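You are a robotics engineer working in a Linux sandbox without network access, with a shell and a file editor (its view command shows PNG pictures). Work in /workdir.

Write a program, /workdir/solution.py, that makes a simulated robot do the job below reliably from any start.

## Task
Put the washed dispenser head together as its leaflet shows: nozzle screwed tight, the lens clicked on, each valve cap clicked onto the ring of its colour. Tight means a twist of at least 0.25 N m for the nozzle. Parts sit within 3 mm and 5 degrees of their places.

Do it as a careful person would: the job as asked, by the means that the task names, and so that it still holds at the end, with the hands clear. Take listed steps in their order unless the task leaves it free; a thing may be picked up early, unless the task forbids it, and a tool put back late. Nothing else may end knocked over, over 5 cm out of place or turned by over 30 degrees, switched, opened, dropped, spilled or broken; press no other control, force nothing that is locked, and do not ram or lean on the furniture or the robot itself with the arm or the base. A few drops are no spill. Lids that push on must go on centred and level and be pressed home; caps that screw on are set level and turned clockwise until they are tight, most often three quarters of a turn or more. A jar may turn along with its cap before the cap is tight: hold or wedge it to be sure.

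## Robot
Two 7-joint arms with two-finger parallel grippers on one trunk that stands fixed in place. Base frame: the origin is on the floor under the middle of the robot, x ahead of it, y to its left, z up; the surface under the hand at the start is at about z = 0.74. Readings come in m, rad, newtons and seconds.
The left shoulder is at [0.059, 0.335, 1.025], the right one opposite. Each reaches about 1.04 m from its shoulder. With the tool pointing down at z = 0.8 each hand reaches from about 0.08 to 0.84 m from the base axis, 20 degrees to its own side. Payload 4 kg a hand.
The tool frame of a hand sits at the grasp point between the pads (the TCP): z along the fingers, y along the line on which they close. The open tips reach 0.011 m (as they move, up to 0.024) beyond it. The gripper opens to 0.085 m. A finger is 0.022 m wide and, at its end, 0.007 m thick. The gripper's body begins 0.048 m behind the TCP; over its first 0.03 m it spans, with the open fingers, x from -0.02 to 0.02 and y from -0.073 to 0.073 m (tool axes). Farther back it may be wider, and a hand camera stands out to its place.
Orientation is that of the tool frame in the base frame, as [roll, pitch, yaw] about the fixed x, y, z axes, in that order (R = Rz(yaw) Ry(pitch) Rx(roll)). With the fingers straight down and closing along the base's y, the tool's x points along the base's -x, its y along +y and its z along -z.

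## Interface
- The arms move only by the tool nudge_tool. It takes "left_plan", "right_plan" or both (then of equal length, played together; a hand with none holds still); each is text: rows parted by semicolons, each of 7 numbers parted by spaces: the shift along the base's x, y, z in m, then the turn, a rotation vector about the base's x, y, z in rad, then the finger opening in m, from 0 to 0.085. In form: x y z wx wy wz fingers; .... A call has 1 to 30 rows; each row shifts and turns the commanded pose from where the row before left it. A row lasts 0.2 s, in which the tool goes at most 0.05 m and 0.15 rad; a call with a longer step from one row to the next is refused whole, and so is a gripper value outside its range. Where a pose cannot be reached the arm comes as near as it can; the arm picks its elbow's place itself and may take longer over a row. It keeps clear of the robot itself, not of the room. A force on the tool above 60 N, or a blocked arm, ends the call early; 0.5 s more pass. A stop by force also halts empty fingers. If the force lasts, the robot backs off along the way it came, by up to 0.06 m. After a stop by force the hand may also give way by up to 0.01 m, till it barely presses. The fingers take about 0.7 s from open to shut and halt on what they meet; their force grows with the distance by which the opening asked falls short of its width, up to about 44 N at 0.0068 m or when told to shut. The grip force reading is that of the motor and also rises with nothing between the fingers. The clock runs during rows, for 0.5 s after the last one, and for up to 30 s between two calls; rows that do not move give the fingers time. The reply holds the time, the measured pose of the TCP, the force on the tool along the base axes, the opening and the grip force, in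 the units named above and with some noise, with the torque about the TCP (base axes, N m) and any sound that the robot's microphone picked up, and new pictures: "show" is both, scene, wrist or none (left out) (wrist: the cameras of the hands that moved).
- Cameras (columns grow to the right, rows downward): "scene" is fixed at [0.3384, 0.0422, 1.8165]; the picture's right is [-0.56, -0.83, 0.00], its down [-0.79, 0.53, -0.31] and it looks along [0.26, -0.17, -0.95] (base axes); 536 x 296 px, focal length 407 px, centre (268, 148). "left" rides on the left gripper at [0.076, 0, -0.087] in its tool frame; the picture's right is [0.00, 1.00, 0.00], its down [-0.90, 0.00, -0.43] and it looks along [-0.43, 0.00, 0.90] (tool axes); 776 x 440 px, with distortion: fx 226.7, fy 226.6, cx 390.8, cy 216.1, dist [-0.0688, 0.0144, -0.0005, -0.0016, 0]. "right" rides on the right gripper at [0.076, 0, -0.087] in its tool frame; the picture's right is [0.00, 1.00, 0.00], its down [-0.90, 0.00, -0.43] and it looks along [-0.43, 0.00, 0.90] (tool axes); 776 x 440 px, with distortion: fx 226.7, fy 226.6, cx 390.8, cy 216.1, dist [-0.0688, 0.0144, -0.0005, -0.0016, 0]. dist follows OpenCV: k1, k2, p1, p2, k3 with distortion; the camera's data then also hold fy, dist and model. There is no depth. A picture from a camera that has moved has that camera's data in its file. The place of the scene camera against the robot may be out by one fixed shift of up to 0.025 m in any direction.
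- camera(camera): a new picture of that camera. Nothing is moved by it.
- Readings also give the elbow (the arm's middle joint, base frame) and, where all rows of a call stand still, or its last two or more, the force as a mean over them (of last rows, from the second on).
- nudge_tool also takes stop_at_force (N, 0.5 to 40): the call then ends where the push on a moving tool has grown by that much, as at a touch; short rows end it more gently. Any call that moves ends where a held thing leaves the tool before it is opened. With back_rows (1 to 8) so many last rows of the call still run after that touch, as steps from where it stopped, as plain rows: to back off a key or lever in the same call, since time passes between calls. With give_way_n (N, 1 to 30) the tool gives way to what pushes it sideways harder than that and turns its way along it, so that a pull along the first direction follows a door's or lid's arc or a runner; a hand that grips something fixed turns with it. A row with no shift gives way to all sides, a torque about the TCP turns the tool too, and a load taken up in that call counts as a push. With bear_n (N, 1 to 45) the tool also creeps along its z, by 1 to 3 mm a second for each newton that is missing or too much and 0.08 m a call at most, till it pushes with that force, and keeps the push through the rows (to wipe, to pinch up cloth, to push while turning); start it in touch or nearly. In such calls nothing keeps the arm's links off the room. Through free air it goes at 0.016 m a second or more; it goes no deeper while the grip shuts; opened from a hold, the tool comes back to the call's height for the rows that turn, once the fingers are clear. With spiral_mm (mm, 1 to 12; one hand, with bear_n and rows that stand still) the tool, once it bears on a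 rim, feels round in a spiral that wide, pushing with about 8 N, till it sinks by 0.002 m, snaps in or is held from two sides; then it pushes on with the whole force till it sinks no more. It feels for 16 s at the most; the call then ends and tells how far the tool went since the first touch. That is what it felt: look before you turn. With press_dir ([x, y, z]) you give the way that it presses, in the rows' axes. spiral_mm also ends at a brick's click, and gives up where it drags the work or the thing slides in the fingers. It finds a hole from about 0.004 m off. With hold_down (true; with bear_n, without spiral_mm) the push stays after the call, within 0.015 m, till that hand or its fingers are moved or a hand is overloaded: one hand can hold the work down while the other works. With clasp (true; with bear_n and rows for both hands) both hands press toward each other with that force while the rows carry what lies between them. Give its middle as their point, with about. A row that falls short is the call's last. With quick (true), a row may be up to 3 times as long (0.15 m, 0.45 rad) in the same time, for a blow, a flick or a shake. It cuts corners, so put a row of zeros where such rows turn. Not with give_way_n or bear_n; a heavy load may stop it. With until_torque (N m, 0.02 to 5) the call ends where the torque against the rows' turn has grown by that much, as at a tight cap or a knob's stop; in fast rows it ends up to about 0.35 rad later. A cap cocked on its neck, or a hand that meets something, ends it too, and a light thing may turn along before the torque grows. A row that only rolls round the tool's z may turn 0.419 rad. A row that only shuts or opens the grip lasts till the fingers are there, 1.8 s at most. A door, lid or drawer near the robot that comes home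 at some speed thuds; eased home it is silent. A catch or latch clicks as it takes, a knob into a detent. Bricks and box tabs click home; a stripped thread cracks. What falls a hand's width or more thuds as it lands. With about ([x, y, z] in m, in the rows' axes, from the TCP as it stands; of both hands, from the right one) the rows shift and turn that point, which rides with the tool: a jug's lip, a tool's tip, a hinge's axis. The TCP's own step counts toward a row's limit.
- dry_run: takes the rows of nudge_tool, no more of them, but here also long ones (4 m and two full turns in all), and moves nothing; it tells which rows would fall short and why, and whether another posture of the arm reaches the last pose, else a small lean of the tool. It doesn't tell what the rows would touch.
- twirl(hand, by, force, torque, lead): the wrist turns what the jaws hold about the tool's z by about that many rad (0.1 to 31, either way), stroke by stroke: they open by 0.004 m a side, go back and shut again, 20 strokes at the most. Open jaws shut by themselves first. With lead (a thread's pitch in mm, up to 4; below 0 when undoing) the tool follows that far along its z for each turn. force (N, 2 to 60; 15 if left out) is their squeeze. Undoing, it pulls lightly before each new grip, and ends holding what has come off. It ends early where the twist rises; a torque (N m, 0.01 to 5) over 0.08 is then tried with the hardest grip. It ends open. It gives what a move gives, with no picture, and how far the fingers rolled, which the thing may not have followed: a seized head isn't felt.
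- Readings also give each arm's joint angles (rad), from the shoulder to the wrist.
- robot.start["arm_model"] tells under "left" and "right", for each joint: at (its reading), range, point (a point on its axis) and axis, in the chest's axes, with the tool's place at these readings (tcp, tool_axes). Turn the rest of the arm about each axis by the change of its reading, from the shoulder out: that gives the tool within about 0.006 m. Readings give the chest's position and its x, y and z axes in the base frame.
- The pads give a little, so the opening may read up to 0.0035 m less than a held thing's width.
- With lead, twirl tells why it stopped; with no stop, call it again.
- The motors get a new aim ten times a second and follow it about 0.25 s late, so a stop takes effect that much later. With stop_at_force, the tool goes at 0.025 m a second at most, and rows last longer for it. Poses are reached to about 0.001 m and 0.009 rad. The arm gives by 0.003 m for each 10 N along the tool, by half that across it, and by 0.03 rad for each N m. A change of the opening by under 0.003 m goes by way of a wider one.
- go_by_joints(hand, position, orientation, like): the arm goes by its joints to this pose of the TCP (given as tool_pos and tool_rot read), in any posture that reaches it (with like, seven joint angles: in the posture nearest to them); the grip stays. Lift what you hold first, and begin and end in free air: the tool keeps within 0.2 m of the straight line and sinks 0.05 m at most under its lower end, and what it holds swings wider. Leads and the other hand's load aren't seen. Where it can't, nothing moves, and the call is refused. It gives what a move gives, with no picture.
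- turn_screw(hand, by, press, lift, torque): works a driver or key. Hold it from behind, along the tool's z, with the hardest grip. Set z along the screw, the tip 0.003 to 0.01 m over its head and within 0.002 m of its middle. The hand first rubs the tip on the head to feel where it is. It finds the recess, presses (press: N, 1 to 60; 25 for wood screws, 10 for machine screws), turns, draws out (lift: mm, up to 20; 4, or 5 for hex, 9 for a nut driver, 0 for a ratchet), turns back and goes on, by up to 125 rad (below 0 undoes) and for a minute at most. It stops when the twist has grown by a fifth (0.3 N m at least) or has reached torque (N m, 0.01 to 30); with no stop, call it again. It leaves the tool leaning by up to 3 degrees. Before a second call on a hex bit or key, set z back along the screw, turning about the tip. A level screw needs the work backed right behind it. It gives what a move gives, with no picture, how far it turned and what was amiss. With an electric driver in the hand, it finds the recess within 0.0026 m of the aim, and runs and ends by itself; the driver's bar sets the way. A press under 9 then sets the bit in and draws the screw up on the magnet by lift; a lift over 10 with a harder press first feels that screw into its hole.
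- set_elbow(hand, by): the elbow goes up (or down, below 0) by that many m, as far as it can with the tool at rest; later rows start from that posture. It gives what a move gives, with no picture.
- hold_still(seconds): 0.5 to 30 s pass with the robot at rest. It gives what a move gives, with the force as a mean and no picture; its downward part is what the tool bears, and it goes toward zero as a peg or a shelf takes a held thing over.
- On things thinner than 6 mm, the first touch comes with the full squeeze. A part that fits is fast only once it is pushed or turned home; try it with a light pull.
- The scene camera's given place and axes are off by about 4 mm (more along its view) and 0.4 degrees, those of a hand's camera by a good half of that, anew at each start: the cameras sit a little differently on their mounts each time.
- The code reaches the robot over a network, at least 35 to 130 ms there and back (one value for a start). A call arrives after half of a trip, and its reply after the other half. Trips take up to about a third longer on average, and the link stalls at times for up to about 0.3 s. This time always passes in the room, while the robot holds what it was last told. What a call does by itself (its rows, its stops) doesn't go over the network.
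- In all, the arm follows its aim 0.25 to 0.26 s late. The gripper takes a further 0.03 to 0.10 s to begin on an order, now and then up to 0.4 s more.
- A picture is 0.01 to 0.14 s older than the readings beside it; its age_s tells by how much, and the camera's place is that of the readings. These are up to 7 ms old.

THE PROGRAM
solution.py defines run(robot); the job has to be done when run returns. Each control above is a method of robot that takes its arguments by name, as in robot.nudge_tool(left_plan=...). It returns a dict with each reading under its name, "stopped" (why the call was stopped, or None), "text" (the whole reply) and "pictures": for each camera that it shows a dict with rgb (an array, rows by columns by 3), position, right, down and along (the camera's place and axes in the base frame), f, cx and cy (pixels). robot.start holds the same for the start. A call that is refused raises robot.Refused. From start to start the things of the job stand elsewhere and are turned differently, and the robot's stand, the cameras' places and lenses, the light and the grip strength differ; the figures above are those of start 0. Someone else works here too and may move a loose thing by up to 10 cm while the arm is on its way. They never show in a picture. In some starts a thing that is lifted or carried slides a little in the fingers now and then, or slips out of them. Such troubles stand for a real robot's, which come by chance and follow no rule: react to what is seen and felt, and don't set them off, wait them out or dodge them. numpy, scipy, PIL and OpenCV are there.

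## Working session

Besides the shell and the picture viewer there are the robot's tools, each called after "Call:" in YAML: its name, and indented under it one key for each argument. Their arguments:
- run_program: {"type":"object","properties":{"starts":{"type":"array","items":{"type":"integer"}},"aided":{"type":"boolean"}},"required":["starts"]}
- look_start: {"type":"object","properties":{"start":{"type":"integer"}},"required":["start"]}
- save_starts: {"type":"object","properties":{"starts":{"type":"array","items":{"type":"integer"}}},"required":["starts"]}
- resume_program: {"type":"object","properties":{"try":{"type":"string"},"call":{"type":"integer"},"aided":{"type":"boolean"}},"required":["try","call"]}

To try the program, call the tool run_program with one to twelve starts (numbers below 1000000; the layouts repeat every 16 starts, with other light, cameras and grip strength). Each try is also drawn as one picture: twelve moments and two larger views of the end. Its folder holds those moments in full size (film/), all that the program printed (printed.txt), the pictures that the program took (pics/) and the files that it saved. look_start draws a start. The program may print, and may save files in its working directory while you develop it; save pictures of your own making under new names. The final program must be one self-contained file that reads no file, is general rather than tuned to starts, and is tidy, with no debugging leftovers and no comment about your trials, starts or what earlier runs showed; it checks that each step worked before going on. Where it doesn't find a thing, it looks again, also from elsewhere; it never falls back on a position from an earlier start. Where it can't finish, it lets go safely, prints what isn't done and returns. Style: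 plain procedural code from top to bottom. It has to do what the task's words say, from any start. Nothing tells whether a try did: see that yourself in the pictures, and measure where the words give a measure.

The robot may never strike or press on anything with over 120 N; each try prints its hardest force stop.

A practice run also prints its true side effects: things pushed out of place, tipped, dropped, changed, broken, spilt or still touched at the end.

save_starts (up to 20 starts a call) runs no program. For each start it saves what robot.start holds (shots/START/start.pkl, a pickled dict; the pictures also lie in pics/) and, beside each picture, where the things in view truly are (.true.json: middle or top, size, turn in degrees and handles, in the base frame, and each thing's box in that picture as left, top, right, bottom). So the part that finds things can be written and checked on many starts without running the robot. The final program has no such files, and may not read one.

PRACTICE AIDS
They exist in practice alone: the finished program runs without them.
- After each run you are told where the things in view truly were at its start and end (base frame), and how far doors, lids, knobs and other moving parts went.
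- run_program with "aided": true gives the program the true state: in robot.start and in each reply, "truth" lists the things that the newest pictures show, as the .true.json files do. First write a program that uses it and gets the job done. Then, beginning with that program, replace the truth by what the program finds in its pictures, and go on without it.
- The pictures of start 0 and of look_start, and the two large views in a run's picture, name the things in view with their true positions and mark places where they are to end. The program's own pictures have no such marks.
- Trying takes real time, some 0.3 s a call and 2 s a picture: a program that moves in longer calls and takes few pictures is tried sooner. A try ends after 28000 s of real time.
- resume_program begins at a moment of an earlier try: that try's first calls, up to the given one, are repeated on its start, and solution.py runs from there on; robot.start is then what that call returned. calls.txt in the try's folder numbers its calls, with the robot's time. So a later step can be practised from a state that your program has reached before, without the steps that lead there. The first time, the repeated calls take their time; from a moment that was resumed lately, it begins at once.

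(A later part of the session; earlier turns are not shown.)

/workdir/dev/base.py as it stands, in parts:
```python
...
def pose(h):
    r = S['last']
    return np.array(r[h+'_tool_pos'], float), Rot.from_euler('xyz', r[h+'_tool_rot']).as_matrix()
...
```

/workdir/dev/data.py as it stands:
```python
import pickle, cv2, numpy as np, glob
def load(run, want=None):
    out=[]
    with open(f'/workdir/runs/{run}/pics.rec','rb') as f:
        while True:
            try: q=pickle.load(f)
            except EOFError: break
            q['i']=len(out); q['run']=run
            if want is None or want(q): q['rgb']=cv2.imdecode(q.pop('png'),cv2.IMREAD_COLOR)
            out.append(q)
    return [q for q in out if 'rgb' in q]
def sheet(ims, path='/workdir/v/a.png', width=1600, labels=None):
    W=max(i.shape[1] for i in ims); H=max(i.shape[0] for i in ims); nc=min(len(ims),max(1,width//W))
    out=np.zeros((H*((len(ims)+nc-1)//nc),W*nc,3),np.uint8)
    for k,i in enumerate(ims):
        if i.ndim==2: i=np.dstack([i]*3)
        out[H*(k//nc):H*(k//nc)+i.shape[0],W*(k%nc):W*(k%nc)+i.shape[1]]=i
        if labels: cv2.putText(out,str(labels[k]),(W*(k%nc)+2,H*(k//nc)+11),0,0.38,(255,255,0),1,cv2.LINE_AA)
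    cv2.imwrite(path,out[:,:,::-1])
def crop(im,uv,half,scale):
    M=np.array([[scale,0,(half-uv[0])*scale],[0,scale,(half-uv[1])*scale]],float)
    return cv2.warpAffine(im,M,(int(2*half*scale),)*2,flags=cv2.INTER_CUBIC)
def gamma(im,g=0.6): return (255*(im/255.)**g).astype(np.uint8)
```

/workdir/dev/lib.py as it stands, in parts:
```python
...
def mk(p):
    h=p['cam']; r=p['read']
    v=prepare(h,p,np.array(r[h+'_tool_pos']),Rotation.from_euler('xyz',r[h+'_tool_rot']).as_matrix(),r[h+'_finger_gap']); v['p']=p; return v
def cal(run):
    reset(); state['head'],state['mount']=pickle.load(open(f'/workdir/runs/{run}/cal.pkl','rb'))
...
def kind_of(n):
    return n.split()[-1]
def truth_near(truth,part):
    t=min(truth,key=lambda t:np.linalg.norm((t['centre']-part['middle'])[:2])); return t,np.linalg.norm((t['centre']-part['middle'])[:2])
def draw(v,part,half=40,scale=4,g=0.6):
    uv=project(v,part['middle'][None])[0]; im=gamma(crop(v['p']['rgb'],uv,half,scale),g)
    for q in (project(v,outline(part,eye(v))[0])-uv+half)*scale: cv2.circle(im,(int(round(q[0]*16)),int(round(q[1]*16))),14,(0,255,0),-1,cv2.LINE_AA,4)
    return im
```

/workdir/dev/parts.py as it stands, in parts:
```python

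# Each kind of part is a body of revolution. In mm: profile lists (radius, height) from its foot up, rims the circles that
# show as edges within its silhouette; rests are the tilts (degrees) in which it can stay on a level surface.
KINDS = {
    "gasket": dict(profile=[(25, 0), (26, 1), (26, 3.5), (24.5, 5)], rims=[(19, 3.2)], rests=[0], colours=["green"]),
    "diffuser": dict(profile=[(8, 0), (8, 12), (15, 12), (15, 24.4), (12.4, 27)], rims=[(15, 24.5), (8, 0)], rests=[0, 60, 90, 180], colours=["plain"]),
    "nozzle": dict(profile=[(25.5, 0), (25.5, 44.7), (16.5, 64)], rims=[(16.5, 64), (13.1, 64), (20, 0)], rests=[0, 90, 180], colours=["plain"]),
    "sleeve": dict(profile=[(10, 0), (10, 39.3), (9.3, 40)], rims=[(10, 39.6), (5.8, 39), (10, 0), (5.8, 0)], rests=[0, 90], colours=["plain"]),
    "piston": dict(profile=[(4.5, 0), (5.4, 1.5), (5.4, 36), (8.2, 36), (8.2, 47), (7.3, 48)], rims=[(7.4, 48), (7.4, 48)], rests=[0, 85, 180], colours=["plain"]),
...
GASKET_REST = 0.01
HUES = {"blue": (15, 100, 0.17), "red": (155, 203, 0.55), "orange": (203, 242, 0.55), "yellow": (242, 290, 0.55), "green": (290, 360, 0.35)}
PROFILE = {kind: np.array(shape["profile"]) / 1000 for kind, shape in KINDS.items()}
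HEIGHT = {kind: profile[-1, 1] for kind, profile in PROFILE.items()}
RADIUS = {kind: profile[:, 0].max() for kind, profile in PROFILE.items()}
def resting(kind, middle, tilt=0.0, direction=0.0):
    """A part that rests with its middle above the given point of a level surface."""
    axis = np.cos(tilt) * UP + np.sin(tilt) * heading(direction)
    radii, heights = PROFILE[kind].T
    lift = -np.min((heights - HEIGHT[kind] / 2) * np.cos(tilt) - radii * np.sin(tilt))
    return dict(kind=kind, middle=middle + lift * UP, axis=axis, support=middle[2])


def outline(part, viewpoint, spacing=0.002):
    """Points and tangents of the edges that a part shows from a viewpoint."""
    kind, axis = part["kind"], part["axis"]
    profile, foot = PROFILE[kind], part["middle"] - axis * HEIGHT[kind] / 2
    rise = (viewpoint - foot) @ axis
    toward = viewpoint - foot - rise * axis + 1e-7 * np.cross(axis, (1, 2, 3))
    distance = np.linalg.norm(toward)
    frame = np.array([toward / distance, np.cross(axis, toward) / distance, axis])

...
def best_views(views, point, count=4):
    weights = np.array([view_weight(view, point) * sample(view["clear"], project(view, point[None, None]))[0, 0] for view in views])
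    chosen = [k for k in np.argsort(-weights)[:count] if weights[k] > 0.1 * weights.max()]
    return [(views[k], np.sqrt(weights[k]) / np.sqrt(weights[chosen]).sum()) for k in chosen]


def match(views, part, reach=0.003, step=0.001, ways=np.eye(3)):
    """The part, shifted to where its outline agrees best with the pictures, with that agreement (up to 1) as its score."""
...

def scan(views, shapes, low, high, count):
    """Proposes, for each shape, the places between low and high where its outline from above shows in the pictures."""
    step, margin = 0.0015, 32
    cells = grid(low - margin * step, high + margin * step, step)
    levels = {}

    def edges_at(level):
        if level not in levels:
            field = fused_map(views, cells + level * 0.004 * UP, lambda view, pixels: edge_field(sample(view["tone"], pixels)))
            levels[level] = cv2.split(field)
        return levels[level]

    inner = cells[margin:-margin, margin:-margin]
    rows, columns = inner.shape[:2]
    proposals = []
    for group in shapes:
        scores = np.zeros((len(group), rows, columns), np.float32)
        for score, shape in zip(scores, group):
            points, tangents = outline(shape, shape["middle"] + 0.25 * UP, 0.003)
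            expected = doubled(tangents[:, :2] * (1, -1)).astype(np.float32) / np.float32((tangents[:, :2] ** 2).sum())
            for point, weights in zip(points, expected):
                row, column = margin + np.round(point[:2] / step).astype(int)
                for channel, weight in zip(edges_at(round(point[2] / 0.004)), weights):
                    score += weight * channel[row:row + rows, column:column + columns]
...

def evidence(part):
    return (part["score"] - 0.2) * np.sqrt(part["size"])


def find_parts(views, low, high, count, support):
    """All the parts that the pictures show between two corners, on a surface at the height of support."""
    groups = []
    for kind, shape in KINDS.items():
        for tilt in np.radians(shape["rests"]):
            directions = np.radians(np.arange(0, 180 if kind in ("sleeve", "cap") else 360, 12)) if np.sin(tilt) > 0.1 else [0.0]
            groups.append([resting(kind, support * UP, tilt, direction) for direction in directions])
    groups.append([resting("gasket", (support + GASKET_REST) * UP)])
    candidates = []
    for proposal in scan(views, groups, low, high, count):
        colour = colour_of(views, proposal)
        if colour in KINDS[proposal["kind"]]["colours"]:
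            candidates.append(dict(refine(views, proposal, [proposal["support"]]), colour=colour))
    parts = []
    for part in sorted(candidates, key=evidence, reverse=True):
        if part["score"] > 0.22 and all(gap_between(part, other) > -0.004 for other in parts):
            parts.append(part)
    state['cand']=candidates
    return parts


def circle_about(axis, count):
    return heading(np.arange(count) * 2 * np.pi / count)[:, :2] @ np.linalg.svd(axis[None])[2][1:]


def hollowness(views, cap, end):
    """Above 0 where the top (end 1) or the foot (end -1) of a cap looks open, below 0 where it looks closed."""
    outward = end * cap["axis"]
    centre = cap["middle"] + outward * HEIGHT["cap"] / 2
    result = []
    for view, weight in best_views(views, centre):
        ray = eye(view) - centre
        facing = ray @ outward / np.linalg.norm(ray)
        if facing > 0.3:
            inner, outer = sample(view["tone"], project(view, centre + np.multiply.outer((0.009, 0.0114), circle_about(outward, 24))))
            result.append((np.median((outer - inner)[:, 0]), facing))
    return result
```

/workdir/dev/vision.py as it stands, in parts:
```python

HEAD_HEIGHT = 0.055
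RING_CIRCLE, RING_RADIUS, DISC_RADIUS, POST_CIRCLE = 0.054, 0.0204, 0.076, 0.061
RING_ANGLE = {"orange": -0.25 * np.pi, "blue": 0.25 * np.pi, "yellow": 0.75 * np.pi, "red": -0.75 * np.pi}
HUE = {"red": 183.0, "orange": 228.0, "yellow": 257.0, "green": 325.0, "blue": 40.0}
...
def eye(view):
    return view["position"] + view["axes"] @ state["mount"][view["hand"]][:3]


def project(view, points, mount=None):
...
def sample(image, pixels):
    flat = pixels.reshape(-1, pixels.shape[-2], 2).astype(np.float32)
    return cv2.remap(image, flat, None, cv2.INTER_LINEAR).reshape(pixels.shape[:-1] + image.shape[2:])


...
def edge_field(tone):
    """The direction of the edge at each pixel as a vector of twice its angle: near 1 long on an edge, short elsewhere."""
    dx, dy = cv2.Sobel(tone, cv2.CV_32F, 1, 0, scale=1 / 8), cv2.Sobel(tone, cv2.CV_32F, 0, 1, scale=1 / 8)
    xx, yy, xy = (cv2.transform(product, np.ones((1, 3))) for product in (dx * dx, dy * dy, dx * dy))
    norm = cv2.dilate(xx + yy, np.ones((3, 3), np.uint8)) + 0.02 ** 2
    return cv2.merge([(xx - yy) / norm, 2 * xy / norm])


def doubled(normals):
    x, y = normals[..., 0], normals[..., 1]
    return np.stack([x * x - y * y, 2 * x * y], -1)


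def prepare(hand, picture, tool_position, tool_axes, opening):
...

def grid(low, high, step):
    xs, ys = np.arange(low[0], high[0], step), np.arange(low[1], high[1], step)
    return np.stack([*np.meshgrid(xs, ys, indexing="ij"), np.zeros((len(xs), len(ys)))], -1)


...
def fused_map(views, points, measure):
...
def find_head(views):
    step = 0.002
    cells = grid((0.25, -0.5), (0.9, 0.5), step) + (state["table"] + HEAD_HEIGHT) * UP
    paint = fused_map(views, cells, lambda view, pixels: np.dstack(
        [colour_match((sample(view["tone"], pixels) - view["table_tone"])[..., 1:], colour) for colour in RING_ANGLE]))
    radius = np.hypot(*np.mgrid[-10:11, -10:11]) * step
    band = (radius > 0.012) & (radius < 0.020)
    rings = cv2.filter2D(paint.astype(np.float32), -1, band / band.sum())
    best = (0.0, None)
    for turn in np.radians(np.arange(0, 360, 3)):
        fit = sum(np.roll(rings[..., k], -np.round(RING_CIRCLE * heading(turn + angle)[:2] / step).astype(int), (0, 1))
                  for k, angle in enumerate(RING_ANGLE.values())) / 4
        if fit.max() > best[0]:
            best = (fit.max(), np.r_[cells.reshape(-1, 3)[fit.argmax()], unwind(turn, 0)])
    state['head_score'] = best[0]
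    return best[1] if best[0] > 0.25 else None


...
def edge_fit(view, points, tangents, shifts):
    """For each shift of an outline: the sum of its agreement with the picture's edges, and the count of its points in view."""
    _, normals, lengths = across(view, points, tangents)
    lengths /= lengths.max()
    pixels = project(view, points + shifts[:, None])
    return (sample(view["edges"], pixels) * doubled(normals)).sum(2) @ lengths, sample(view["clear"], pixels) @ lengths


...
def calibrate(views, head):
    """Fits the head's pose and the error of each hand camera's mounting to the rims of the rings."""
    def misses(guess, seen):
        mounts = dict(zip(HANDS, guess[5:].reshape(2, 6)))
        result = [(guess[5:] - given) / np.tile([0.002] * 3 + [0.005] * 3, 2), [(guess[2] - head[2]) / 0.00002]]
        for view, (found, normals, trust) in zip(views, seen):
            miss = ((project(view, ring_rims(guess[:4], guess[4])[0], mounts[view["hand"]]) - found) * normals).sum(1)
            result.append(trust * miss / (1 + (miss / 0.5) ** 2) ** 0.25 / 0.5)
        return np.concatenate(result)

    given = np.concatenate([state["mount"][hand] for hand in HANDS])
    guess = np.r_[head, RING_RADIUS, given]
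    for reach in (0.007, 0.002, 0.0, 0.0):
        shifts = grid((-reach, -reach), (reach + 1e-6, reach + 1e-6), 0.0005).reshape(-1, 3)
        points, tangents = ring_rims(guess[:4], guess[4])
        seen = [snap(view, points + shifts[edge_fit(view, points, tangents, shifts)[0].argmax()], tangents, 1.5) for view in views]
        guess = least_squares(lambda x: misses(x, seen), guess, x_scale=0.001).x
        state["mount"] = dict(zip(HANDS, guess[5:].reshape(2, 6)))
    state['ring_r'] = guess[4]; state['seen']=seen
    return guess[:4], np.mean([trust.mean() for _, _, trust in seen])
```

```bash
cd /workdir/dev; mkdir -p old; cp motion.py vision.py parts.py old/; cp ../solution.py old/collect.py
cat > motion.py <<'E'
"""Puts the washed dispenser head together in the order of its leaflet.

A hand's pose is an array (x, y, z, yaw, lean): the fingers close across the heading yaw and lean forward along it.
A part is a dict with its kind, its colour, its middle and its axis, which points from its foot to its top.
A step that goes wrong raises RuntimeError; the part is then put down or looked for, and tried again.
"""
import cv2
import numpy as np
from scipy import ndimage
from scipy.optimize import least_squares
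from scipy.spatial.transform import Rotation

HANDS = ("left", "right")
SIDE = {"left": 1.0, "right": -1.0}
UP = np.array([0.0, 0.0, 1.0])
STILL = np.zeros(6)
WIDE_OPEN = 0.085
CAMERA_OFFSET = 0.076
WRIST_TO_TCP = 0.3095
PAD_HALF_WIDTH = 0.011
PARKED_JOINTS = [-1.3, 0.4, -0.9, 2.1, 0.4, 0.9, 1.8]
state = {}


# ---------------------------------------------------------------- moving the hands

def heading(angle):
    return np.stack([np.cos(angle), np.sin(angle), np.zeros_like(angle)], -1)


def unwind(angle, near):
    return near + (angle - near + np.pi) % (2 * np.pi) - np.pi


def attitude(yaw, lean):
    """The tool's axes as the columns of a matrix."""
    ahead, cosine, sine = heading(yaw), np.cos(lean)[..., None], np.sin(lean)[..., None]
    return np.stack([-cosine * ahead - sine * UP, np.cross(UP, ahead), sine * ahead - cosine * UP], -1)


def poses_from(positions, yaws, lean):
    return np.stack(np.broadcast_arrays(*np.moveaxis(positions, -1, 0), yaws, lean), -1)


def at_height(pose, z):
    return np.r_[pose[:2], z, pose[3:]]


def tip_reach(opening):
    """How far the finger tips reach beyond the TCP."""
    return np.sqrt(0.0575 ** 2 - (0.037 - (0.0854 - opening) / 2) ** 2) - 0.0334


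def tip_drop(opening, lean):
    """How far the lowest corner of the finger tips lies below the TCP."""
    return tip_reach(opening) * np.cos(lean) + PAD_HALF_WIDTH * np.abs(np.sin(lean))


def reading(hand, name):
    return np.array(state["reply"][f"{hand}_{name}"], float)


def tool_frame(hand):
    return reading(hand, "tool_pos"), Rotation.from_euler("xyz", reading(hand, "tool_rot")).as_matrix()


def middle_yaw(hand, positions):
    """The yaw at which the wrist is in the middle of its range."""
    offset = positions - state["shoulder"][hand]
    return np.arctan2(offset[..., 1], offset[..., 0]) + SIDE[hand] * 2.8


def pose_of(hand):
    position, axes = tool_frame(hand)
    rough = middle_yaw(hand, position - WRIST_TO_TCP * axes[:, 2]) - SIDE[hand] * reading(hand, "joint angles")[6]
    yaw = unwind(np.arctan2(-axes[0, 1], axes[1, 1]), rough)
    return np.r_[position, yaw, np.arctan2(axes[:, 2] @ heading(yaw), -axes[2, 2])]


def rows_text(hand, steps):
    return "; ".join(" ".join(f"{value:.5f}" for value in (*step, state["opening"][hand])) for step in steps)


def play(hand, steps, **options):
    """Runs the steps, and tells whether a touch that was asked for ended them."""
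    for first in range(0, len(steps), 30):
        plan = {f"{hand}_plan": rows_text(hand, steps[first:first + 30])}
        reply = state["reply"] = state["robot"].nudge_tool(**plan, **options)
        if reply["stopped"] and "as was asked" in reply["stopped"]:
            return True
        if reply["stopped"] or "out of reach" in reply["text"]:
            raise RuntimeError(reply["stopped"] or "the hand could not reach its aim")
    return False


def steps_through(hand, poses, stride=0.045, twist=0.14):
    """Steps that lead from where the hand is through the poses."""
    here, axes, steps = pose_of(hand), tool_frame(hand)[1], []
    for goal in poses:
        change = goal - here
        count = max(1, np.ceil(np.linalg.norm(change[:3]) / stride), np.ceil(np.linalg.norm(change[3:]) / twist))
        for share in np.arange(1, count + 1) / count:
            following = attitude(*(here + share * change)[3:])
            steps.append(np.r_[change[:3] / count, Rotation.from_matrix(following @ axes.T).as_rotvec()])
            axes = following
        here = goal
    return steps


def move(hand, *poses):
    play(hand, steps_through(hand, poses, twist=0.13))


def set_fingers(hand, opening):
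    state["opening"][hand] = opening
    play(hand, [STILL])


def lower(hand, z, force=4.0, gently=0.0):
    """Lowers the TCP to the height z, slowly over the last stretch, and tells whether a touch stopped it."""
    way = reading(hand, "tool_pos")[2] - z
    steps = []
    for length, stride in ((way - gently, 0.04), (min(gently, way), 0.002)):
        count = int(np.ceil(length / stride))
        steps += [np.r_[-UP * length / count, 0, 0, 0] for _ in range(count)]
    return play(hand, steps, stop_at_force=force)


def centre_over(hand, held_point, target, sink=0.0):
    """Brings a point that rides with the tool exactly above a target, in small steps that may each sink a little."""
    for _ in range(6):
        position, axes = tool_frame(hand)
        miss = (target - position - axes @ held_point)[:2]
        if np.linalg.norm(miss) < 0.0002:
            return
        play(hand, [np.r_[miss, -sink, 0, 0, 0]])


def cruise_height(position):
    """The height of the TCP at which the hand and its load pass over everything."""
    distance = 0.0 if state["head"] is None else np.linalg.norm(position[:2] - state["head"][:2])
    return state["table"] + np.interp(distance, (0.16, 0.26), (0.185, 0.135))


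def route(start, goal):
    """Poses that lead up, across and down to the goal; long ways and turns keep back from what stands behind the head."""
    corners = [start, goal]
    if state["head"] is not None and abs(goal[1] - start[1]) + 0.1 * np.abs(goal[3:] - start[3:]).sum() > 0.1:
        corners[1:1] = [np.r_[min(pose[0], state["head"][0] + 0.07), pose[1:]] for pose in corners]
    poses = [start]
    for first, second in zip(corners, corners[1:]):
        if np.abs(second - first).max() > 1e-6:
            poses += list(np.linspace(first, second, 2 + int(np.linalg.norm((second - first)[:2]) / 0.09))[1:])
    return [at_height(pose, max(pose[2], cruise_height(pose))) for pose in poses]


def park(hand):
    """Takes a hand out of the way, and its arm back into an easy posture."""
    here = pose_of(hand)
    if here[2] < state["table"] + 0.24:
        move(hand, *route(here, np.r_[min(here[0], 0.45), here[1], state["table"] + 0.26, here[3], 0.0]))
    yaw = SIDE[hand] * 1.6
    state["reply"] = state["robot"].go_by_joints(
        hand=hand, position=[0.32, SIDE[hand] * 0.52, state["table"] + 0.28],
        orientation=list(Rotation.from_matrix(attitude(yaw, 0.0)).as_euler("xyz")), like=PARKED_JOINTS)


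def travel(hand, goal):
    """Takes a hand to cruise height above a pose, after parking the other one."""
    if state["hand"] not in (None, hand):
        park(state["hand"])
    state["hand"] = hand
    move(hand, *route(pose_of(hand), goal))
E
python - <<'E'
s=open('/workdir/dev/vision.py').read()
s=s.replace('''
HEAD_HEIGHT = 0.055
''','''

# ---------------------------------------------------------------- pictures, and the head in them

HEAD_HEIGHT, PLATE_HEIGHT = 0.055, 0.008
''')
s=s.replace("    state['head_score'] = best[0]\n","").replace("    state['ring_r'] = guess[4]; state['seen']=seen\n","")
s=s.replace('''def grid(low, high, step):''','''def take_picture(hand):
    play(hand, [STILL], show="wrist")
    return prepare(hand, state["reply"]["pictures"][hand], *tool_frame(hand), reading(hand, "finger_gap"))


def grid(low, high, step):''')
open('/workdir/dev/vision.py','w').write(s)
E
cat > t23.py <<'E'
from lib import *
cal('009_start0')
ps=load('009_start0',lambda q:q['tag'] and 'gasket' in q['tag'])
ims=[]
for run in ['009_start0','009_start1','009_start2','009_start11']:
    cal(run)
    for p in load(run,lambda q:q['tag'] and 'gasket' in q['tag']):
        v=mk(p); t=[t for t in p['truth'] if 'gasket' in t['name']]
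        print([(u['name'],u['centre'],u['yaw'],u['size']) for u in t])
        ims.append(gamma(crop(p['rgb'],project(v,np.array([t[0]['centre']]))[0],50,3)))
sheet(ims)
print(sorted({t['name'] for p in load('009_start0') for t in (p['truth'] or [])}))
E
OMP_NUM_THREADS=1 python t23.py; cat t12.py
```

```text
[('nozzle gasket', [0.705, -0.264, 0.752], 59.0, [0.052, 0.052, 0.005])]
[('nozzle gasket', [0.705, -0.264, 0.752], 59.0, [0.052, 0.052, 0.005])]
[('nozzle gasket', [0.571, -0.166, 0.752], 100.0, [0.052, 0.052, 0.005]), ('gasket rest', [0.571, -0.166, 0.745], -80.0, [0.034, 0.05, 0.01])]
[('nozzle gasket', [0.571, -0.166, 0.752], 100.0, [0.052, 0.052, 0.005]), ('gasket rest', [0.571, -0.166, 0.745], -80.0, [0.034, 0.05, 0.01])]
[('nozzle gasket', [0.494, -0.202, 0.752], 72.0, [0.052, 0.052, 0.005])]
[('nozzle gasket', [0.494, -0.202, 0.752], 72.0, [0.052, 0.052, 0.005])]
[('nozzle gasket', [0.589, -0.158, 0.752], 116.0, [0.052, 0.052, 0.005]), ('gasket rest', [0.589, -0.158, 0.745], -64.0, [0.034, 0.05, 0.01])]
[('nozzle gasket', [0.589, -0.158, 0.752], 116.0, [0.052, 0.052, 0.005])]
['blue valve cap', 'carrier drum', 'carrier sled', 'diffuser', 'dispenser leaflet', 'gasket rest', 'nozzle', 'nozzle gasket', 'orange valve cap', 'pilot lens', 'piston rack', 'red valve cap', 'valve piston', 'valve sleeve', 'yellow syrup line', 'yellow valve cap']
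from lib import *
run='009_start2'; cal(run); head=state['head']
ps=load(run,lambda q:q['tag'] and (q['tag'][0] in 'ABCH'))
c=[]
for p in ps:
    v=dict(p); v.update(hand=p['cam'],position=np.array(p['read'][p['cam']+'_tool_pos']),axes=Rotation.from_euler('xyz',p['read'][p['cam']+'_tool_rot']).as_matrix())
    uv=project(v,head[None,:3]-0.03*UP)[0]; d=eye(v)-head[:3]
    if 100<uv[0]<680 and 70<uv[1]<250: c.append((np.linalg.norm(d[:2])/d[2],p['i'],v,uv))
c.sort(key=lambda x:-x[0]); ims=[]
for _,i,v,uv in c[:4]:
    im=gamma(crop(v['rgb'],uv,160,2.5),0.5)
    a=heading(np.arange(90)*np.pi/45)
    P=[head[:3]+0.076*a,head[:3]+0.076*a-0.047*UP]+[head[:3]+np.array([[sx*0.086,sy*0.086,-0.055+h] for sx in(-1,1) for sy in(-1,1) for h in (0,0.008)])]
    for q in (project(v,np.concatenate(P))-uv+160)*2.5: cv2.circle(im,(int(q[0]),int(q[1])),1,(0,255,0),-1)
    ims.append(im)
sheet(ims)
```

View /workdir/v/a.png

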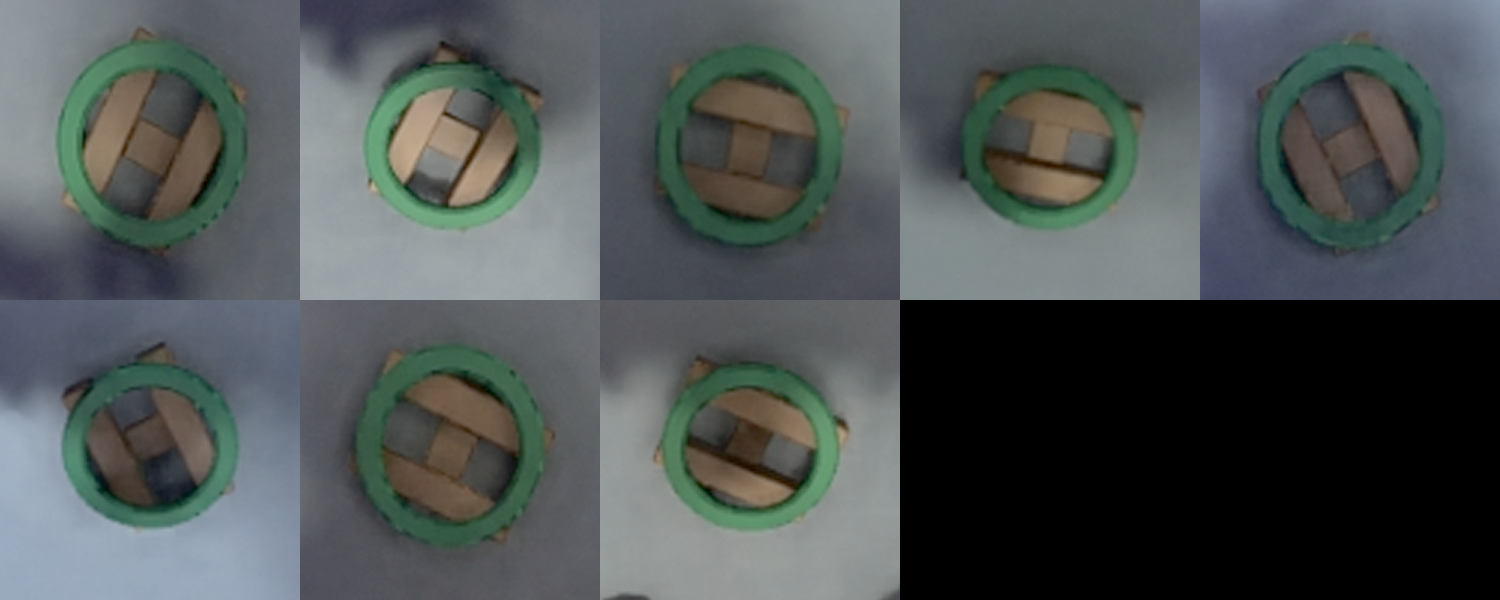

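```bash
cd /workdir/dev
python - <<'E'
s=open('old/parts.py').read()
head=s[:s.index('def scan(')]
head=head.replace('''
# Each kind of part''','''

# ---------------------------------------------------------------- finding the parts

# Each kind of part''',1)
head=head.replace('''    return dict(kind=kind, middle=middle + lift * UP, axis=axis, support=middle[2])
''','''    return dict(kind=kind, middle=middle + lift * UP, axis=axis, support=middle[2])


def tilt_and_direction(part):
    x, y, rise = part["axis"]
    return np.arccos(np.clip(rise, -1, 1)), np.arctan2(y, x)


def circle_about(axis, count):
    return heading(np.arange(count) * 2 * np.pi / count)[:, :2] @ np.linalg.svd(axis[None])[2][1:]
''')
rest='''def evidence(part):
    return (part["score"] - 0.2) * np.sqrt(part["size"])


def refine(views, part):
    """The best fit close to a part's supposed pose; one that lies is also turned a little."""
    part = match(views, part)
    tilt, direction = tilt_and_direction(part)
    if np.sin(tilt) > 0.1 and part["score"] > 0.15:
        for turn in (0.08, 0.04, 0.02):
            direction = tilt_and_direction(part)[1]
            turned = [dict(part, axis=resting(part["kind"], UP, tilt, direction + way)["axis"]) for way in (-turn, turn)]
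            part = max([part] + [match(views, other, 0.0014, 0.0007) for other in turned], key=evidence)
    return match(views, part, 0.0008, 0.0001)


def cover(view, pixels):
    """1 where the picture shows something other than the table, lit or in shadow."""
    light, green, blue = np.moveaxis(sample(view["tone"], pixels) - view["table_tone"], -1, 0)
    warm, bluish = (green + blue < -0.13) | (blue < -0.09), (green + blue > 0.22) & (green > 0.06)
    return (warm | bluish | (light < -0.85) | (light > 0.6))[..., None]


def covered(views, cells):
    return (fused_map(views, cells, cover)[..., 0] > 0.65).astype(np.uint8)


def disc(radius):
    return cv2.getStructuringElement(cv2.MORPH_ELLIPSE, (2 * radius + 1, 2 * radius + 1))


def scan(views, groups, low, high, count):
    """Proposes, for each group of shapes, the places between low and high where both sides of an outline show from above."""
    step, margin = 0.0015, 32
    cells = grid(low - margin * step, high + margin * step, step)
    levels = {}

    def edges_at(level):
        if level not in levels:
            field = fused_map(views, cells + level * 0.004 * UP, lambda view, pixels: edge_field(sample(view["tone"], pixels)))
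            levels[level] = (field[..., 0] - 1j * field[..., 1]).astype(np.complex64).ravel()
        return levels[level]

    support = groups[0][0]["support"]
    busy = cv2.GaussianBlur(np.abs(edges_at(round(support / 0.004) + 3)).reshape(cells.shape[:2]), (0, 0), 6)
    bulky = cv2.morphologyEx(covered(views, cells + support * UP), cv2.MORPH_OPEN, disc(11)) * (support == state["table"])
    proposals = []
    for group in groups:
        interest = busy * (1 - bulky) if RADIUS[group[0]["kind"]] < 0.02 else busy
        interest = np.pad(interest[margin:-margin, margin:-margin], margin).ravel()
        places = np.sort(np.argsort(-interest)[:min(60000, np.count_nonzero(interest))])
        scores = np.zeros((len(group), 2, len(places)), np.float32)
        for halves, shape in zip(scores, group):
            points, tangents = outline(shape, shape["middle"] + 0.25 * UP, 0.003)
            sides = (points @ heading(tilt_and_direction(shape)[1] + np.pi / 2) > 0).astype(int)
            normals = (tangents[:, 0] - 1j * tangents[:, 1]) ** 2 * 2 / (tangents[:, :2] ** 2).sum()
            for point, normal, side in zip(points, normals.astype(np.complex64), sides):
                offset = round(point[0] / step) * cells.shape[1] + round(point[1] / step)
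                halves[side] += (normal * edges_at(round(point[2] / 0.004)).take(places + offset)).real
        scores = 0.7 * scores.min(1) + 0.3 * scores.max(1)
        best = np.zeros(cells.shape[:2], np.float32)
        best.flat[places] = scores.max(0)
        peaks = np.flatnonzero(((best == cv2.dilate(best, disc(5))) & (best > 0.1)).flat[places])
        for peak in sorted(peaks, key=lambda peak: -best.flat[places[peak]])[:count]:
            shape = group[scores[:, peak].argmax()]
            proposals.append(dict(shape, middle=shape["middle"] + cells.reshape(-1, 3)[places[peak]]))
    return proposals


def colour_of(views, part):
    """The name of a part's colour, as the best lit pictures show it."""
    kind, axis = part["kind"], part["axis"]
    radius = 0.85 * np.interp(0.8 * HEIGHT[kind], *PROFILE[kind].T[::-1])
    points = part["middle"] + 0.3 * HEIGHT[kind] * axis + radius * circle_about(axis, 16)
    tones = []
    for view, _ in best_views(views, part["middle"]):
        pixels = project(view, points[None])
        tones.extend((sample(view["tone"], pixels) - view["table_tone"])[sample(view["clear"], pixels) > 0.9])
    tones = np.reshape(tones or np.zeros(3), (-1, 3))
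    chroma = np.median(tones[tones[:, 0] >= np.median(tones[:, 0])], axis=0)[1:]
    hue = np.degrees(np.arctan2(chroma[1], chroma[0])) % 360
    for colour, (low, high, strength) in HUES.items():
        if low <= hue < high and np.hypot(*chroma) > strength:
            return colour
    return "plain"


def hollowness(views, cap, end):
    """How much the top (end 1) or the foot (end -1) of a cap looks open, by the shade within its rim; 0 if no view faces it."""
    outward = end * cap["axis"]
    centre = cap["middle"] + outward * HEIGHT["cap"] / 2
    total, weight = 0.0, 0.01
    for view, _ in best_views(views, centre):
        ray = eye(view) - centre
        share = max(ray @ outward / np.linalg.norm(ray), 0) ** 4
        inner, outer = sample(view["tone"], project(view, centre + np.multiply.outer((0.009, 0.0114), circle_about(outward, 24))))
        total, weight = total + share * (np.median((outer - inner)[:, 0]) - 0.2), weight + share
    return total / weight


def right_way_round(views, part):
    """The part or the same end for end, whichever the pictures show."""
    tilt, direction = tilt_and_direction(part)
    if part["kind"] == "cap":
        return part if hollowness(views, part, 1) <= hollowness(views, part, -1) else dict(part, axis=-part["axis"])
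    if np.sin(tilt) < 0.1 or part["kind"] == "sleeve":
        return part
    return max(part, refine(views, dict(part, axis=resting(part["kind"], UP, tilt, direction + np.pi)["axis"])), key=evidence)


def rail_direction(views, gasket):
    """Which way the rails of the rest run under the gasket."""
    def agreement(angle):
        along, sideways = heading(angle), heading(angle + np.pi / 2)
        points = np.array([gasket["middle"] - HEIGHT["gasket"] / 2 * UP + u * sideways + v * along
                           for u in (-0.0065, 0.0065) for v in np.linspace(-0.016, 0.016, 17)])
        return sum(edge_fit(view, points, np.tile(along, (len(points), 1)), np.outer((-0.0005, 0, 0.0005), sideways))[0].max() for view in views)

    return max(np.radians(np.arange(0, 180, 3)), key=agreement)


def footprint(part):
    """Upright cylinders (x, y, radius, top) that together hold a part."""
    kind, axis = part["kind"], part["axis"]
    if abs(axis[2]) > 0.9:
        return np.array([[*part["middle"][:2], RADIUS[kind], part["middle"][2] + HEIGHT[kind] / 2]])
    along = np.linspace(-1, 1, 5) * max(HEIGHT[kind] / 2 - RADIUS[kind] / 2, 0)
    return np.array([[*(part["middle"] + step * axis)[:2], RADIUS[kind], part["support"] + 2 * RADIUS[kind]] for step in along])


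def gap_between(first, second):
    a, b = footprint(first)[:, None], footprint(second)
    return np.min(np.hypot(a[..., 0] - b[:, 0], a[..., 1] - b[:, 1]) - a[..., 2] - b[:, 2])


def find_parts(views, kinds, low, high, support):
    """The parts of these kinds that the pictures show between two corners, on a surface at the height of support."""
    groups = []
    for kind in kinds:
        for tilt in np.radians(KINDS[kind]["rests"]):
            directions = np.radians(np.arange(0, 180 if kind in ("sleeve", "cap") else 360, 9)) if np.sin(tilt) > 0.1 else [0.0]
            groups.append([resting(kind, support * UP, tilt, direction) for direction in directions])
    if "gasket" in kinds:
        groups.append([resting("gasket", (support + GASKET_REST) * UP)])
    candidates = []
    for proposal in scan(views, groups, low, high, 10):
        colour = colour_of(views, proposal)
        if colour in KINDS[proposal["kind"]]["colours"]:
            candidates.append(dict(refine(views, proposal), colour=colour))
    parts = []
    for part in sorted(candidates, key=evidence, reverse=True):
        if part["score"] > 0.22 and all(gap_between(part, other) > -0.004 for other in parts):
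            parts.append(right_way_round(views, part))
    return parts
'''
open('parts.py','w').write(head+rest)
E
cat > t13.py <<'E'
from lib import *
def desc(p,truth):
    t,d=truth_near(truth,p); tl=round(np.degrees(np.arccos(p['axis'][2])))
    ok=d<0.004 and kind_of(t['name'])==p['kind'] and abs(t['tilt']-tl)<15 and (p['kind']!='cap' or p['colour'] in t['name'])
    return ('' if ok else 'X')+'%s%s %.2f/%.1f'%(p['kind'][:3],tl or '',p['score'],evidence(p))+('' if ok else '[%s %s]'%(t['name'][-6:],t['tilt']) if d<0.02 else '(%.2f,%.2f)'%tuple(p['middle'][:2])),ok,t
if __name__=='__main__':
  for run in sys.argv[1:]:
    cal(run)
    V=[mk(p) for p in load(run,lambda q:q['tag']=='survey2')]; t1=time.time()
    truth=list({str(t):t for v in V for t in v['p']['truth']}.values())
    P=find_parts(V,list(KINDS),np.array([0.25,-0.62]),np.array([0.9,0.62]),0.74); print(run,time.time()-t1)
    D=[desc(p,truth) for p in P]; print('  ',*[d[0]+';' for d in D][:24])
    print('   missed',[(t['name'],t['centre'],t['tilt']) for t in truth if kind_of(t['name']) in KINDS and not any(d[1] and d[2] is t for d in D)])
E
export OMP_NUM_THREADS=1; (python t13.py 009_start0 009_start1 > /tmp/o1 2>&1 &  python t13.py 009_start2 009_start11 > /tmp/o2 2>&1; wait); cat /tmp/o1 /tmp/o2
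```

```text
009_start0 22.838316440582275
   cap 0.71/5.3; gas 0.77/5.2; cap180 0.68/5.0; cap 0.65/4.6; dif 0.57/3.7; sle 0.50/2.9; sle 0.49/2.7; len90 0.68/2.7; sle 0.49/2.7; pis 0.49/2.7; pis 0.48/2.6; sle 0.46/2.4; pis 0.44/2.3; pis85 0.40/1.9; Xnoz90 0.31/1.4(0.75,0.48); Xpis85 0.33/1.2(0.81,0.10); Xnoz180 0.28/1.0(0.54,-0.04); Xpis85 0.28/0.7(0.45,0.15); Xsle90 0.27/0.7(0.47,-0.15); Xnoz90 0.26/0.6(0.41,0.50); Xpis85 0.26/0.6(0.80,-0.18); Xnoz 0.24/0.5(0.54,-0.11); Xnoz90 0.24/0.5(0.86,0.51); Xdif 0.23/0.4(0.62,-0.02);
   missed [('yellow valve cap', [0.385, -0.477, 0.756], 0), ('nozzle', [0.51, -0.298, 0.772], 0)]
009_start1 21.853217124938965
   gas 0.78/5.4; cap 0.65/5.3; dif 0.72/5.2; cap 0.70/5.0; cap 0.70/4.8; sle 0.68/4.5; sle 0.63/4.2; sle 0.63/4.1; sle 0.62/4.0; pis 0.63/3.9; cap90 0.58/3.9; len 0.72/3.2; pis85 0.49/2.8; pis85 0.37/1.5; Xpis85 0.29/0.8(0.47,0.10); Xnoz90 0.25/0.6(0.75,0.55); Xnoz90 0.25/0.6(0.83,0.08); Xsle90 0.25/0.5(0.47,0.12); Xnoz90 0.24/0.5(0.82,-0.11); Xpis 0.24/0.4(0.62,0.07); Xpis85 0.23/0.3(0.50,-0.09); Xpis85 0.23/0.3(0.51,-0.09);
   missed [('valve piston', [0.552, 0.294, 0.764], 0), ('nozzle', [0.706, -0.212, 0.772], 0)]
009_start2 21.790249347686768
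   noz 0.67/6.0; cap 0.74/5.7; cap 0.73/5.6; gas 0.76/5.1; cap 0.69/5.1; dif 0.62/4.3; sle 0.58/3.6; sle 0.57/3.6; pis 0.59/3.5; cap90 0.58/3.4; sle 0.56/3.2; pis 0.54/3.1; len 0.70/3.0; pis 0.51/2.9; pis85 0.51/2.8; sle90 0.48/2.8; Xpis85 0.36/1.4(0.75,-0.59); Xpis85 0.29/0.9(0.45,0.14); Xpis85 0.29/0.8(0.45,-0.13); Xpis85 0.28/0.7(0.47,-0.09); Xnoz180 0.26/0.7(0.54,0.01); Xdif 0.26/0.6(0.62,0.03); Xpis85 0.24/0.3(0.50,0.10); Xpis85 0.23/0.3(0.76,-0.12);
   missed []
009_start11 21.545225381851196
   cap 0.73/5.6; cap 0.69/5.2; cap 0.69/5.1; cap 0.70/5.1; gas 0.74/5.0; dif 0.64/4.4; sle 0.61/3.9; sle 0.61/3.9; len90 0.68/3.0; pis 0.50/2.9; sle90 0.49/2.9; sle90 0.46/2.6; pis 0.46/2.5; pis85 0.44/2.3; Xsle90 0.33/1.3(0.47,0.11); Xsle90 0.31/1.1(0.47,0.08); Xnoz90 0.29/1.1(0.78,-0.11); Xnoz 0.27/0.9(0.54,0.12); Xnoz90 0.27/0.8[nozzle 0]; Xnoz 0.26/0.8(0.54,0.04); Xsle90 0.26/0.6(0.50,0.08); Xpis85 0.26/0.5(0.37,0.24); Xpis85 0.26/0.5(0.62,0.18); Xpis 0.24/0.4(0.89,0.59);
   missed [('valve piston', [0.549, 0.31, 0.747], 85), ('nozzle', [0.483, -0.154, 0.772], 0)]
```

```bash
cd /workdir/dev
python - <<'E'
s=open('parts.py').read()
s=s.replace('''    busy = cv2.GaussianBlur(np.abs(edges_at(round(support / 0.004) + 3)).reshape(cells.shape[:2]), (0, 0), 6)
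''','')
s=s.replace('''        interest = busy * (1 - bulky) if RADIUS[group[0]["kind"]] < 0.02 else busy
        interest = np.pad(interest[margin:-margin, margin:-margin], margin).ravel()
        places = np.sort(np.argsort(-interest)[:min(60000, np.count_nonzero(interest))])
        scores = np.zeros((len(group), 2, len(places)), np.float32)
        for halves, shape in zip(scores, group):
            points, tangents = outline(shape, shape["middle"] + 0.25 * UP, 0.003)
            sides = (points @ heading(tilt_and_direction(shape)[1] + np.pi / 2) > 0).astype(int)
            normals = (tangents[:, 0] - 1j * tangents[:, 1]) ** 2 * 2 / (tangents[:, :2] ** 2).sum()
            for point, normal, side in zip(points, normals.astype(np.complex64), sides):
                offset = round(point[0] / step) * cells.shape[1] + round(point[1] / step)
                halves[side] += (normal * edges_at(round(point[2] / 0.004)).take(places + offset)).real
        scores = 0.7 * scores.min(1) + 0.3 * scores.max(1)
        best = np.zeros(cells.shape[:2], np.float32)
        best.flat[places] = scores.max(0)
        peaks = np.flatnonzero(((best == cv2.dilate(best, disc(5))) & (best > 0.1)).flat[places])
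        for peak in sorted(peaks, key=lambda peak: -best.flat[places[peak]])[:count]:
            shape = group[scores[:, peak].argmax()]
            proposals.append(dict(shape, middle=shape["middle"] + cells.reshape(-1, 3)[places[peak]]))
''','''        best, which = np.zeros(inner.shape[:2], np.float32), np.zeros(inner.shape[:2], int)
        for index, shape in enumerate(group):
            points, tangents = outline(shape, shape["middle"] + 0.25 * UP, 0.003)
            sides = points @ heading(tilt_and_direction(shape)[1] + np.pi / 2) > 0
            expected = doubled(tangents[:, :2] * (1, -1)) * 2 / (tangents[:, :2] ** 2).sum()
            halves = np.zeros((2, rows, columns), np.float32)
            for point, weights, side in zip(points, expected, sides):
                row, column = margin + np.round(point[:2] / step).astype(int)
                for channel, weight in zip(edges_at(round(point[2] / 0.004)), weights):
                    cv2.scaleAdd(channel[row:row + rows, column:column + columns], weight, halves[int(side)], halves[int(side)])
            score = 0.7 * halves.min(0) + 0.3 * halves.max(0)
            which[score > best] = index
            best = np.maximum(best, score)
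        if RADIUS[group[0]["kind"]] < 0.02:
            best[bulky] = 0
        peaks = np.argwhere((best == cv2.dilate(best, disc(5))) & (best > 0.1))
        for row, column in sorted(peaks, key=lambda peak: -best[tuple(peak)])[:count]:
            shape = group[which[row, column]]
            proposals.append(dict(shape, middle=shape["middle"] + inner[row, column], s1=best[row,column]))
''')
s=s.replace('''(field[..., 0] - 1j * field[..., 1]).astype(np.complex64).ravel()''','cv2.split(field.astype(np.float32))')
s=s.replace('''    bulky = cv2.morphologyEx(covered(views, cells + support * UP), cv2.MORPH_OPEN, disc(11)) * (support == state["table"])
''','''    inner = cells[margin:-margin, margin:-margin]
    rows, columns = inner.shape[:2]
    bulky = (cv2.morphologyEx(covered(views, inner + support * UP), cv2.MORPH_OPEN, disc(11)) > 0) & (support == state["table"])
''')
open('parts.py','w').write(s)
E
export OMP_NUM_THREADS=1; (python t13.py 009_start0 009_start1 > /tmp/o1 2>&1 &  python t13.py 009_start2 009_start11 > /tmp/o2 2>&1; wait); cat /tmp/o1 /tmp/o2
cat > t24.py <<'E'
from lib import *
run='009_start11'; cal(run)
V=[mk(p) for p in load(run,lambda q:q['tag']=='survey2')]
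c=np.array([0.549,0.31,0.74])
b=max((match(V,resting('piston',c,np.radians(85),d),0.002) for d in np.radians(np.arange(0,360,6))),key=evidence); b=refine(V,b); print(b)
G=[[resting('piston',0.74*UP,np.radians(85),d) for d in np.radians(np.arange(0,360,9))]]
for p in scan(V,G,np.array([0.25,-0.62]),np.array([0.9,0.62]),25): print(p['middle'],'%.2f'%p['s1'],end=';')
ims=[]
for v,w in best_views(V,b['middle']): ims+=[gamma(crop(v['p']['rgb'],project(v,b['middle'][None])[0],40,4)),draw(v,b)]
sheet(ims)
E
python t24.py
```

```text
009_start0 25.541271209716797
   noz 0.63/5.7; cap 0.71/5.3; gas 0.77/5.2; cap180 0.68/5.0; cap 0.65/4.6; dif 0.57/3.7; sle 0.50/2.9; sle 0.49/2.7; len90 0.68/2.7; sle 0.49/2.7; pis 0.49/2.7; pis 0.48/2.6; sle 0.46/2.4; pis 0.44/2.3; pis85 0.40/1.9; Xpis85 0.33/1.2(0.81,0.10); Xnoz 0.27/0.9(0.54,-0.11); Xnoz90 0.28/1.0(0.75,0.47); Xnoz 0.26/0.7(0.62,-0.03); Xpis85 0.28/0.7(0.45,0.15); Xsle90 0.27/0.7(0.47,-0.15); Xnoz90 0.26/0.6(0.41,0.50); Xpis85 0.26/0.6(0.80,-0.18); Xnoz180 0.24/0.5(0.54,-0.03);
   missed [('yellow valve cap', [0.385, -0.477, 0.756], 0)]
009_start1 24.213338613510132
   noz 0.65/5.9; gas 0.78/5.4; cap 0.65/5.3; dif 0.72/5.2; cap 0.70/5.0; cap 0.70/4.8; sle 0.68/4.5; sle 0.63/4.2; sle 0.63/4.1; sle 0.62/4.0; pis 0.63/3.9; cap90 0.58/3.9; len 0.72/3.2; pis85 0.49/2.8; pis 0.49/2.7; pis85 0.37/1.5; Xnoz 0.32/1.5(0.62,-0.01); Xnoz90 0.32/1.4(0.69,-0.59); Xnoz90 0.30/1.2(0.63,0.37); Xnoz 0.29/1.0(0.54,-0.01); Xnoz 0.27/0.9(0.62,0.07); Xpis85 0.29/0.8(0.47,0.10); Xnoz90 0.27/0.8(0.62,0.22); Xsle90 0.25/0.5(0.47,0.12);
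   missed []
009_start2 25.87991166114807
   noz 0.67/6.0; cap 0.74/5.7; cap 0.73/5.6; gas 0.76/5.1; cap 0.69/5.1; dif 0.62/4.3; sle 0.58/3.6; sle 0.57/3.6; pis 0.59/3.5; cap90 0.58/3.4; sle 0.56/3.2; pis 0.54/3.1; len 0.70/3.0; pis 0.51/2.9; pis85 0.51/2.8; sle90 0.48/2.8; Xnoz90 0.31/1.4(0.29,0.49); Xpis85 0.36/1.4(0.75,-0.59); Xnoz 0.28/1.0(0.62,0.02); Xpis85 0.29/0.9(0.45,0.14); Xpis85 0.29/0.8(0.45,-0.13); Xnoz180 0.27/0.8(0.54,0.01); Xpis85 0.28/0.7(0.47,-0.09); Xnoz 0.25/0.6(0.54,-0.06);
   missed []
009_start11 23.656869411468506
   noz 0.65/5.7; cap 0.73/5.6; cap 0.69/5.2; cap 0.69/5.1; cap 0.70/5.1; gas 0.74/5.0; dif 0.64/4.4; sle 0.61/3.9; sle 0.61/3.9; len90 0.68/3.0; pis 0.50/2.9; sle90 0.49/2.9; sle90 0.46/2.6; pis 0.46/2.5; pis85 0.44/2.3; Xsle90 0.33/1.3(0.47,0.11); Xnoz 0.30/1.1(0.54,0.12); Xsle90 0.31/1.1(0.47,0.08); Xnoz90 0.29/1.1(0.78,-0.11); Xnoz 0.28/0.9(0.54,0.04); Xdif 0.27/0.7(0.62,0.12); Xsle90 0.26/0.6(0.50,0.08); Xpis85 0.26/0.6(0.44,-0.15); Xpis85 0.26/0.5(0.37,0.24);
   missed [('valve piston', [0.549, 0.31, 0.747], 85)]
{'kind': 'piston', 'middle': array([0.55, 0.31, 0.75]), 'axis': array([ 0.97, -0.21,  0.09]), 'support': np.float64(0.74), 'score': np.float64(0.26755811140003266), 'size': np.float64(78.11102607580916)}
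[0.72 0.3  0.75] 0.39;[0.37 0.24 0.75] 0.37;[0.38 0.25 0.75] 0.37;[0.62 0.18 0.75] 0.35;[0.46 0.1  0.75] 0.32;[0.34 0.27 0.75] 0.32;[0.35 0.27 0.75] 0.32;[0.41 0.11 0.75] 0.32;[ 0.44 -0.15  0.75] 0.32;[0.49 0.14 0.75] 0.32;[0.47 0.56 0.75] 0.31;[ 0.77 -0.49  0.75] 0.29;[0.5  0.08 0.75] 0.29;[ 0.51 -0.1   0.75] 0.29;[0.44 0.11 0.75] 0.29;[0.44 0.1  0.75] 0.29;[0.5  0.07 0.75] 0.29;[0.38 0.27 0.75] 0.28;[0.51 0.07 0.75] 0.28;[0.55 0.31 0.75] 0.28;[ 0.75 -0.48  0.75] 0.27;[0.48 0.14 0.75] 0.27;[ 0.8  -0.6   0.75] 0.27;[ 0.73 -0.47  0.75] 0.26;[ 0.82 -0.58  0.75] 0.26;
```

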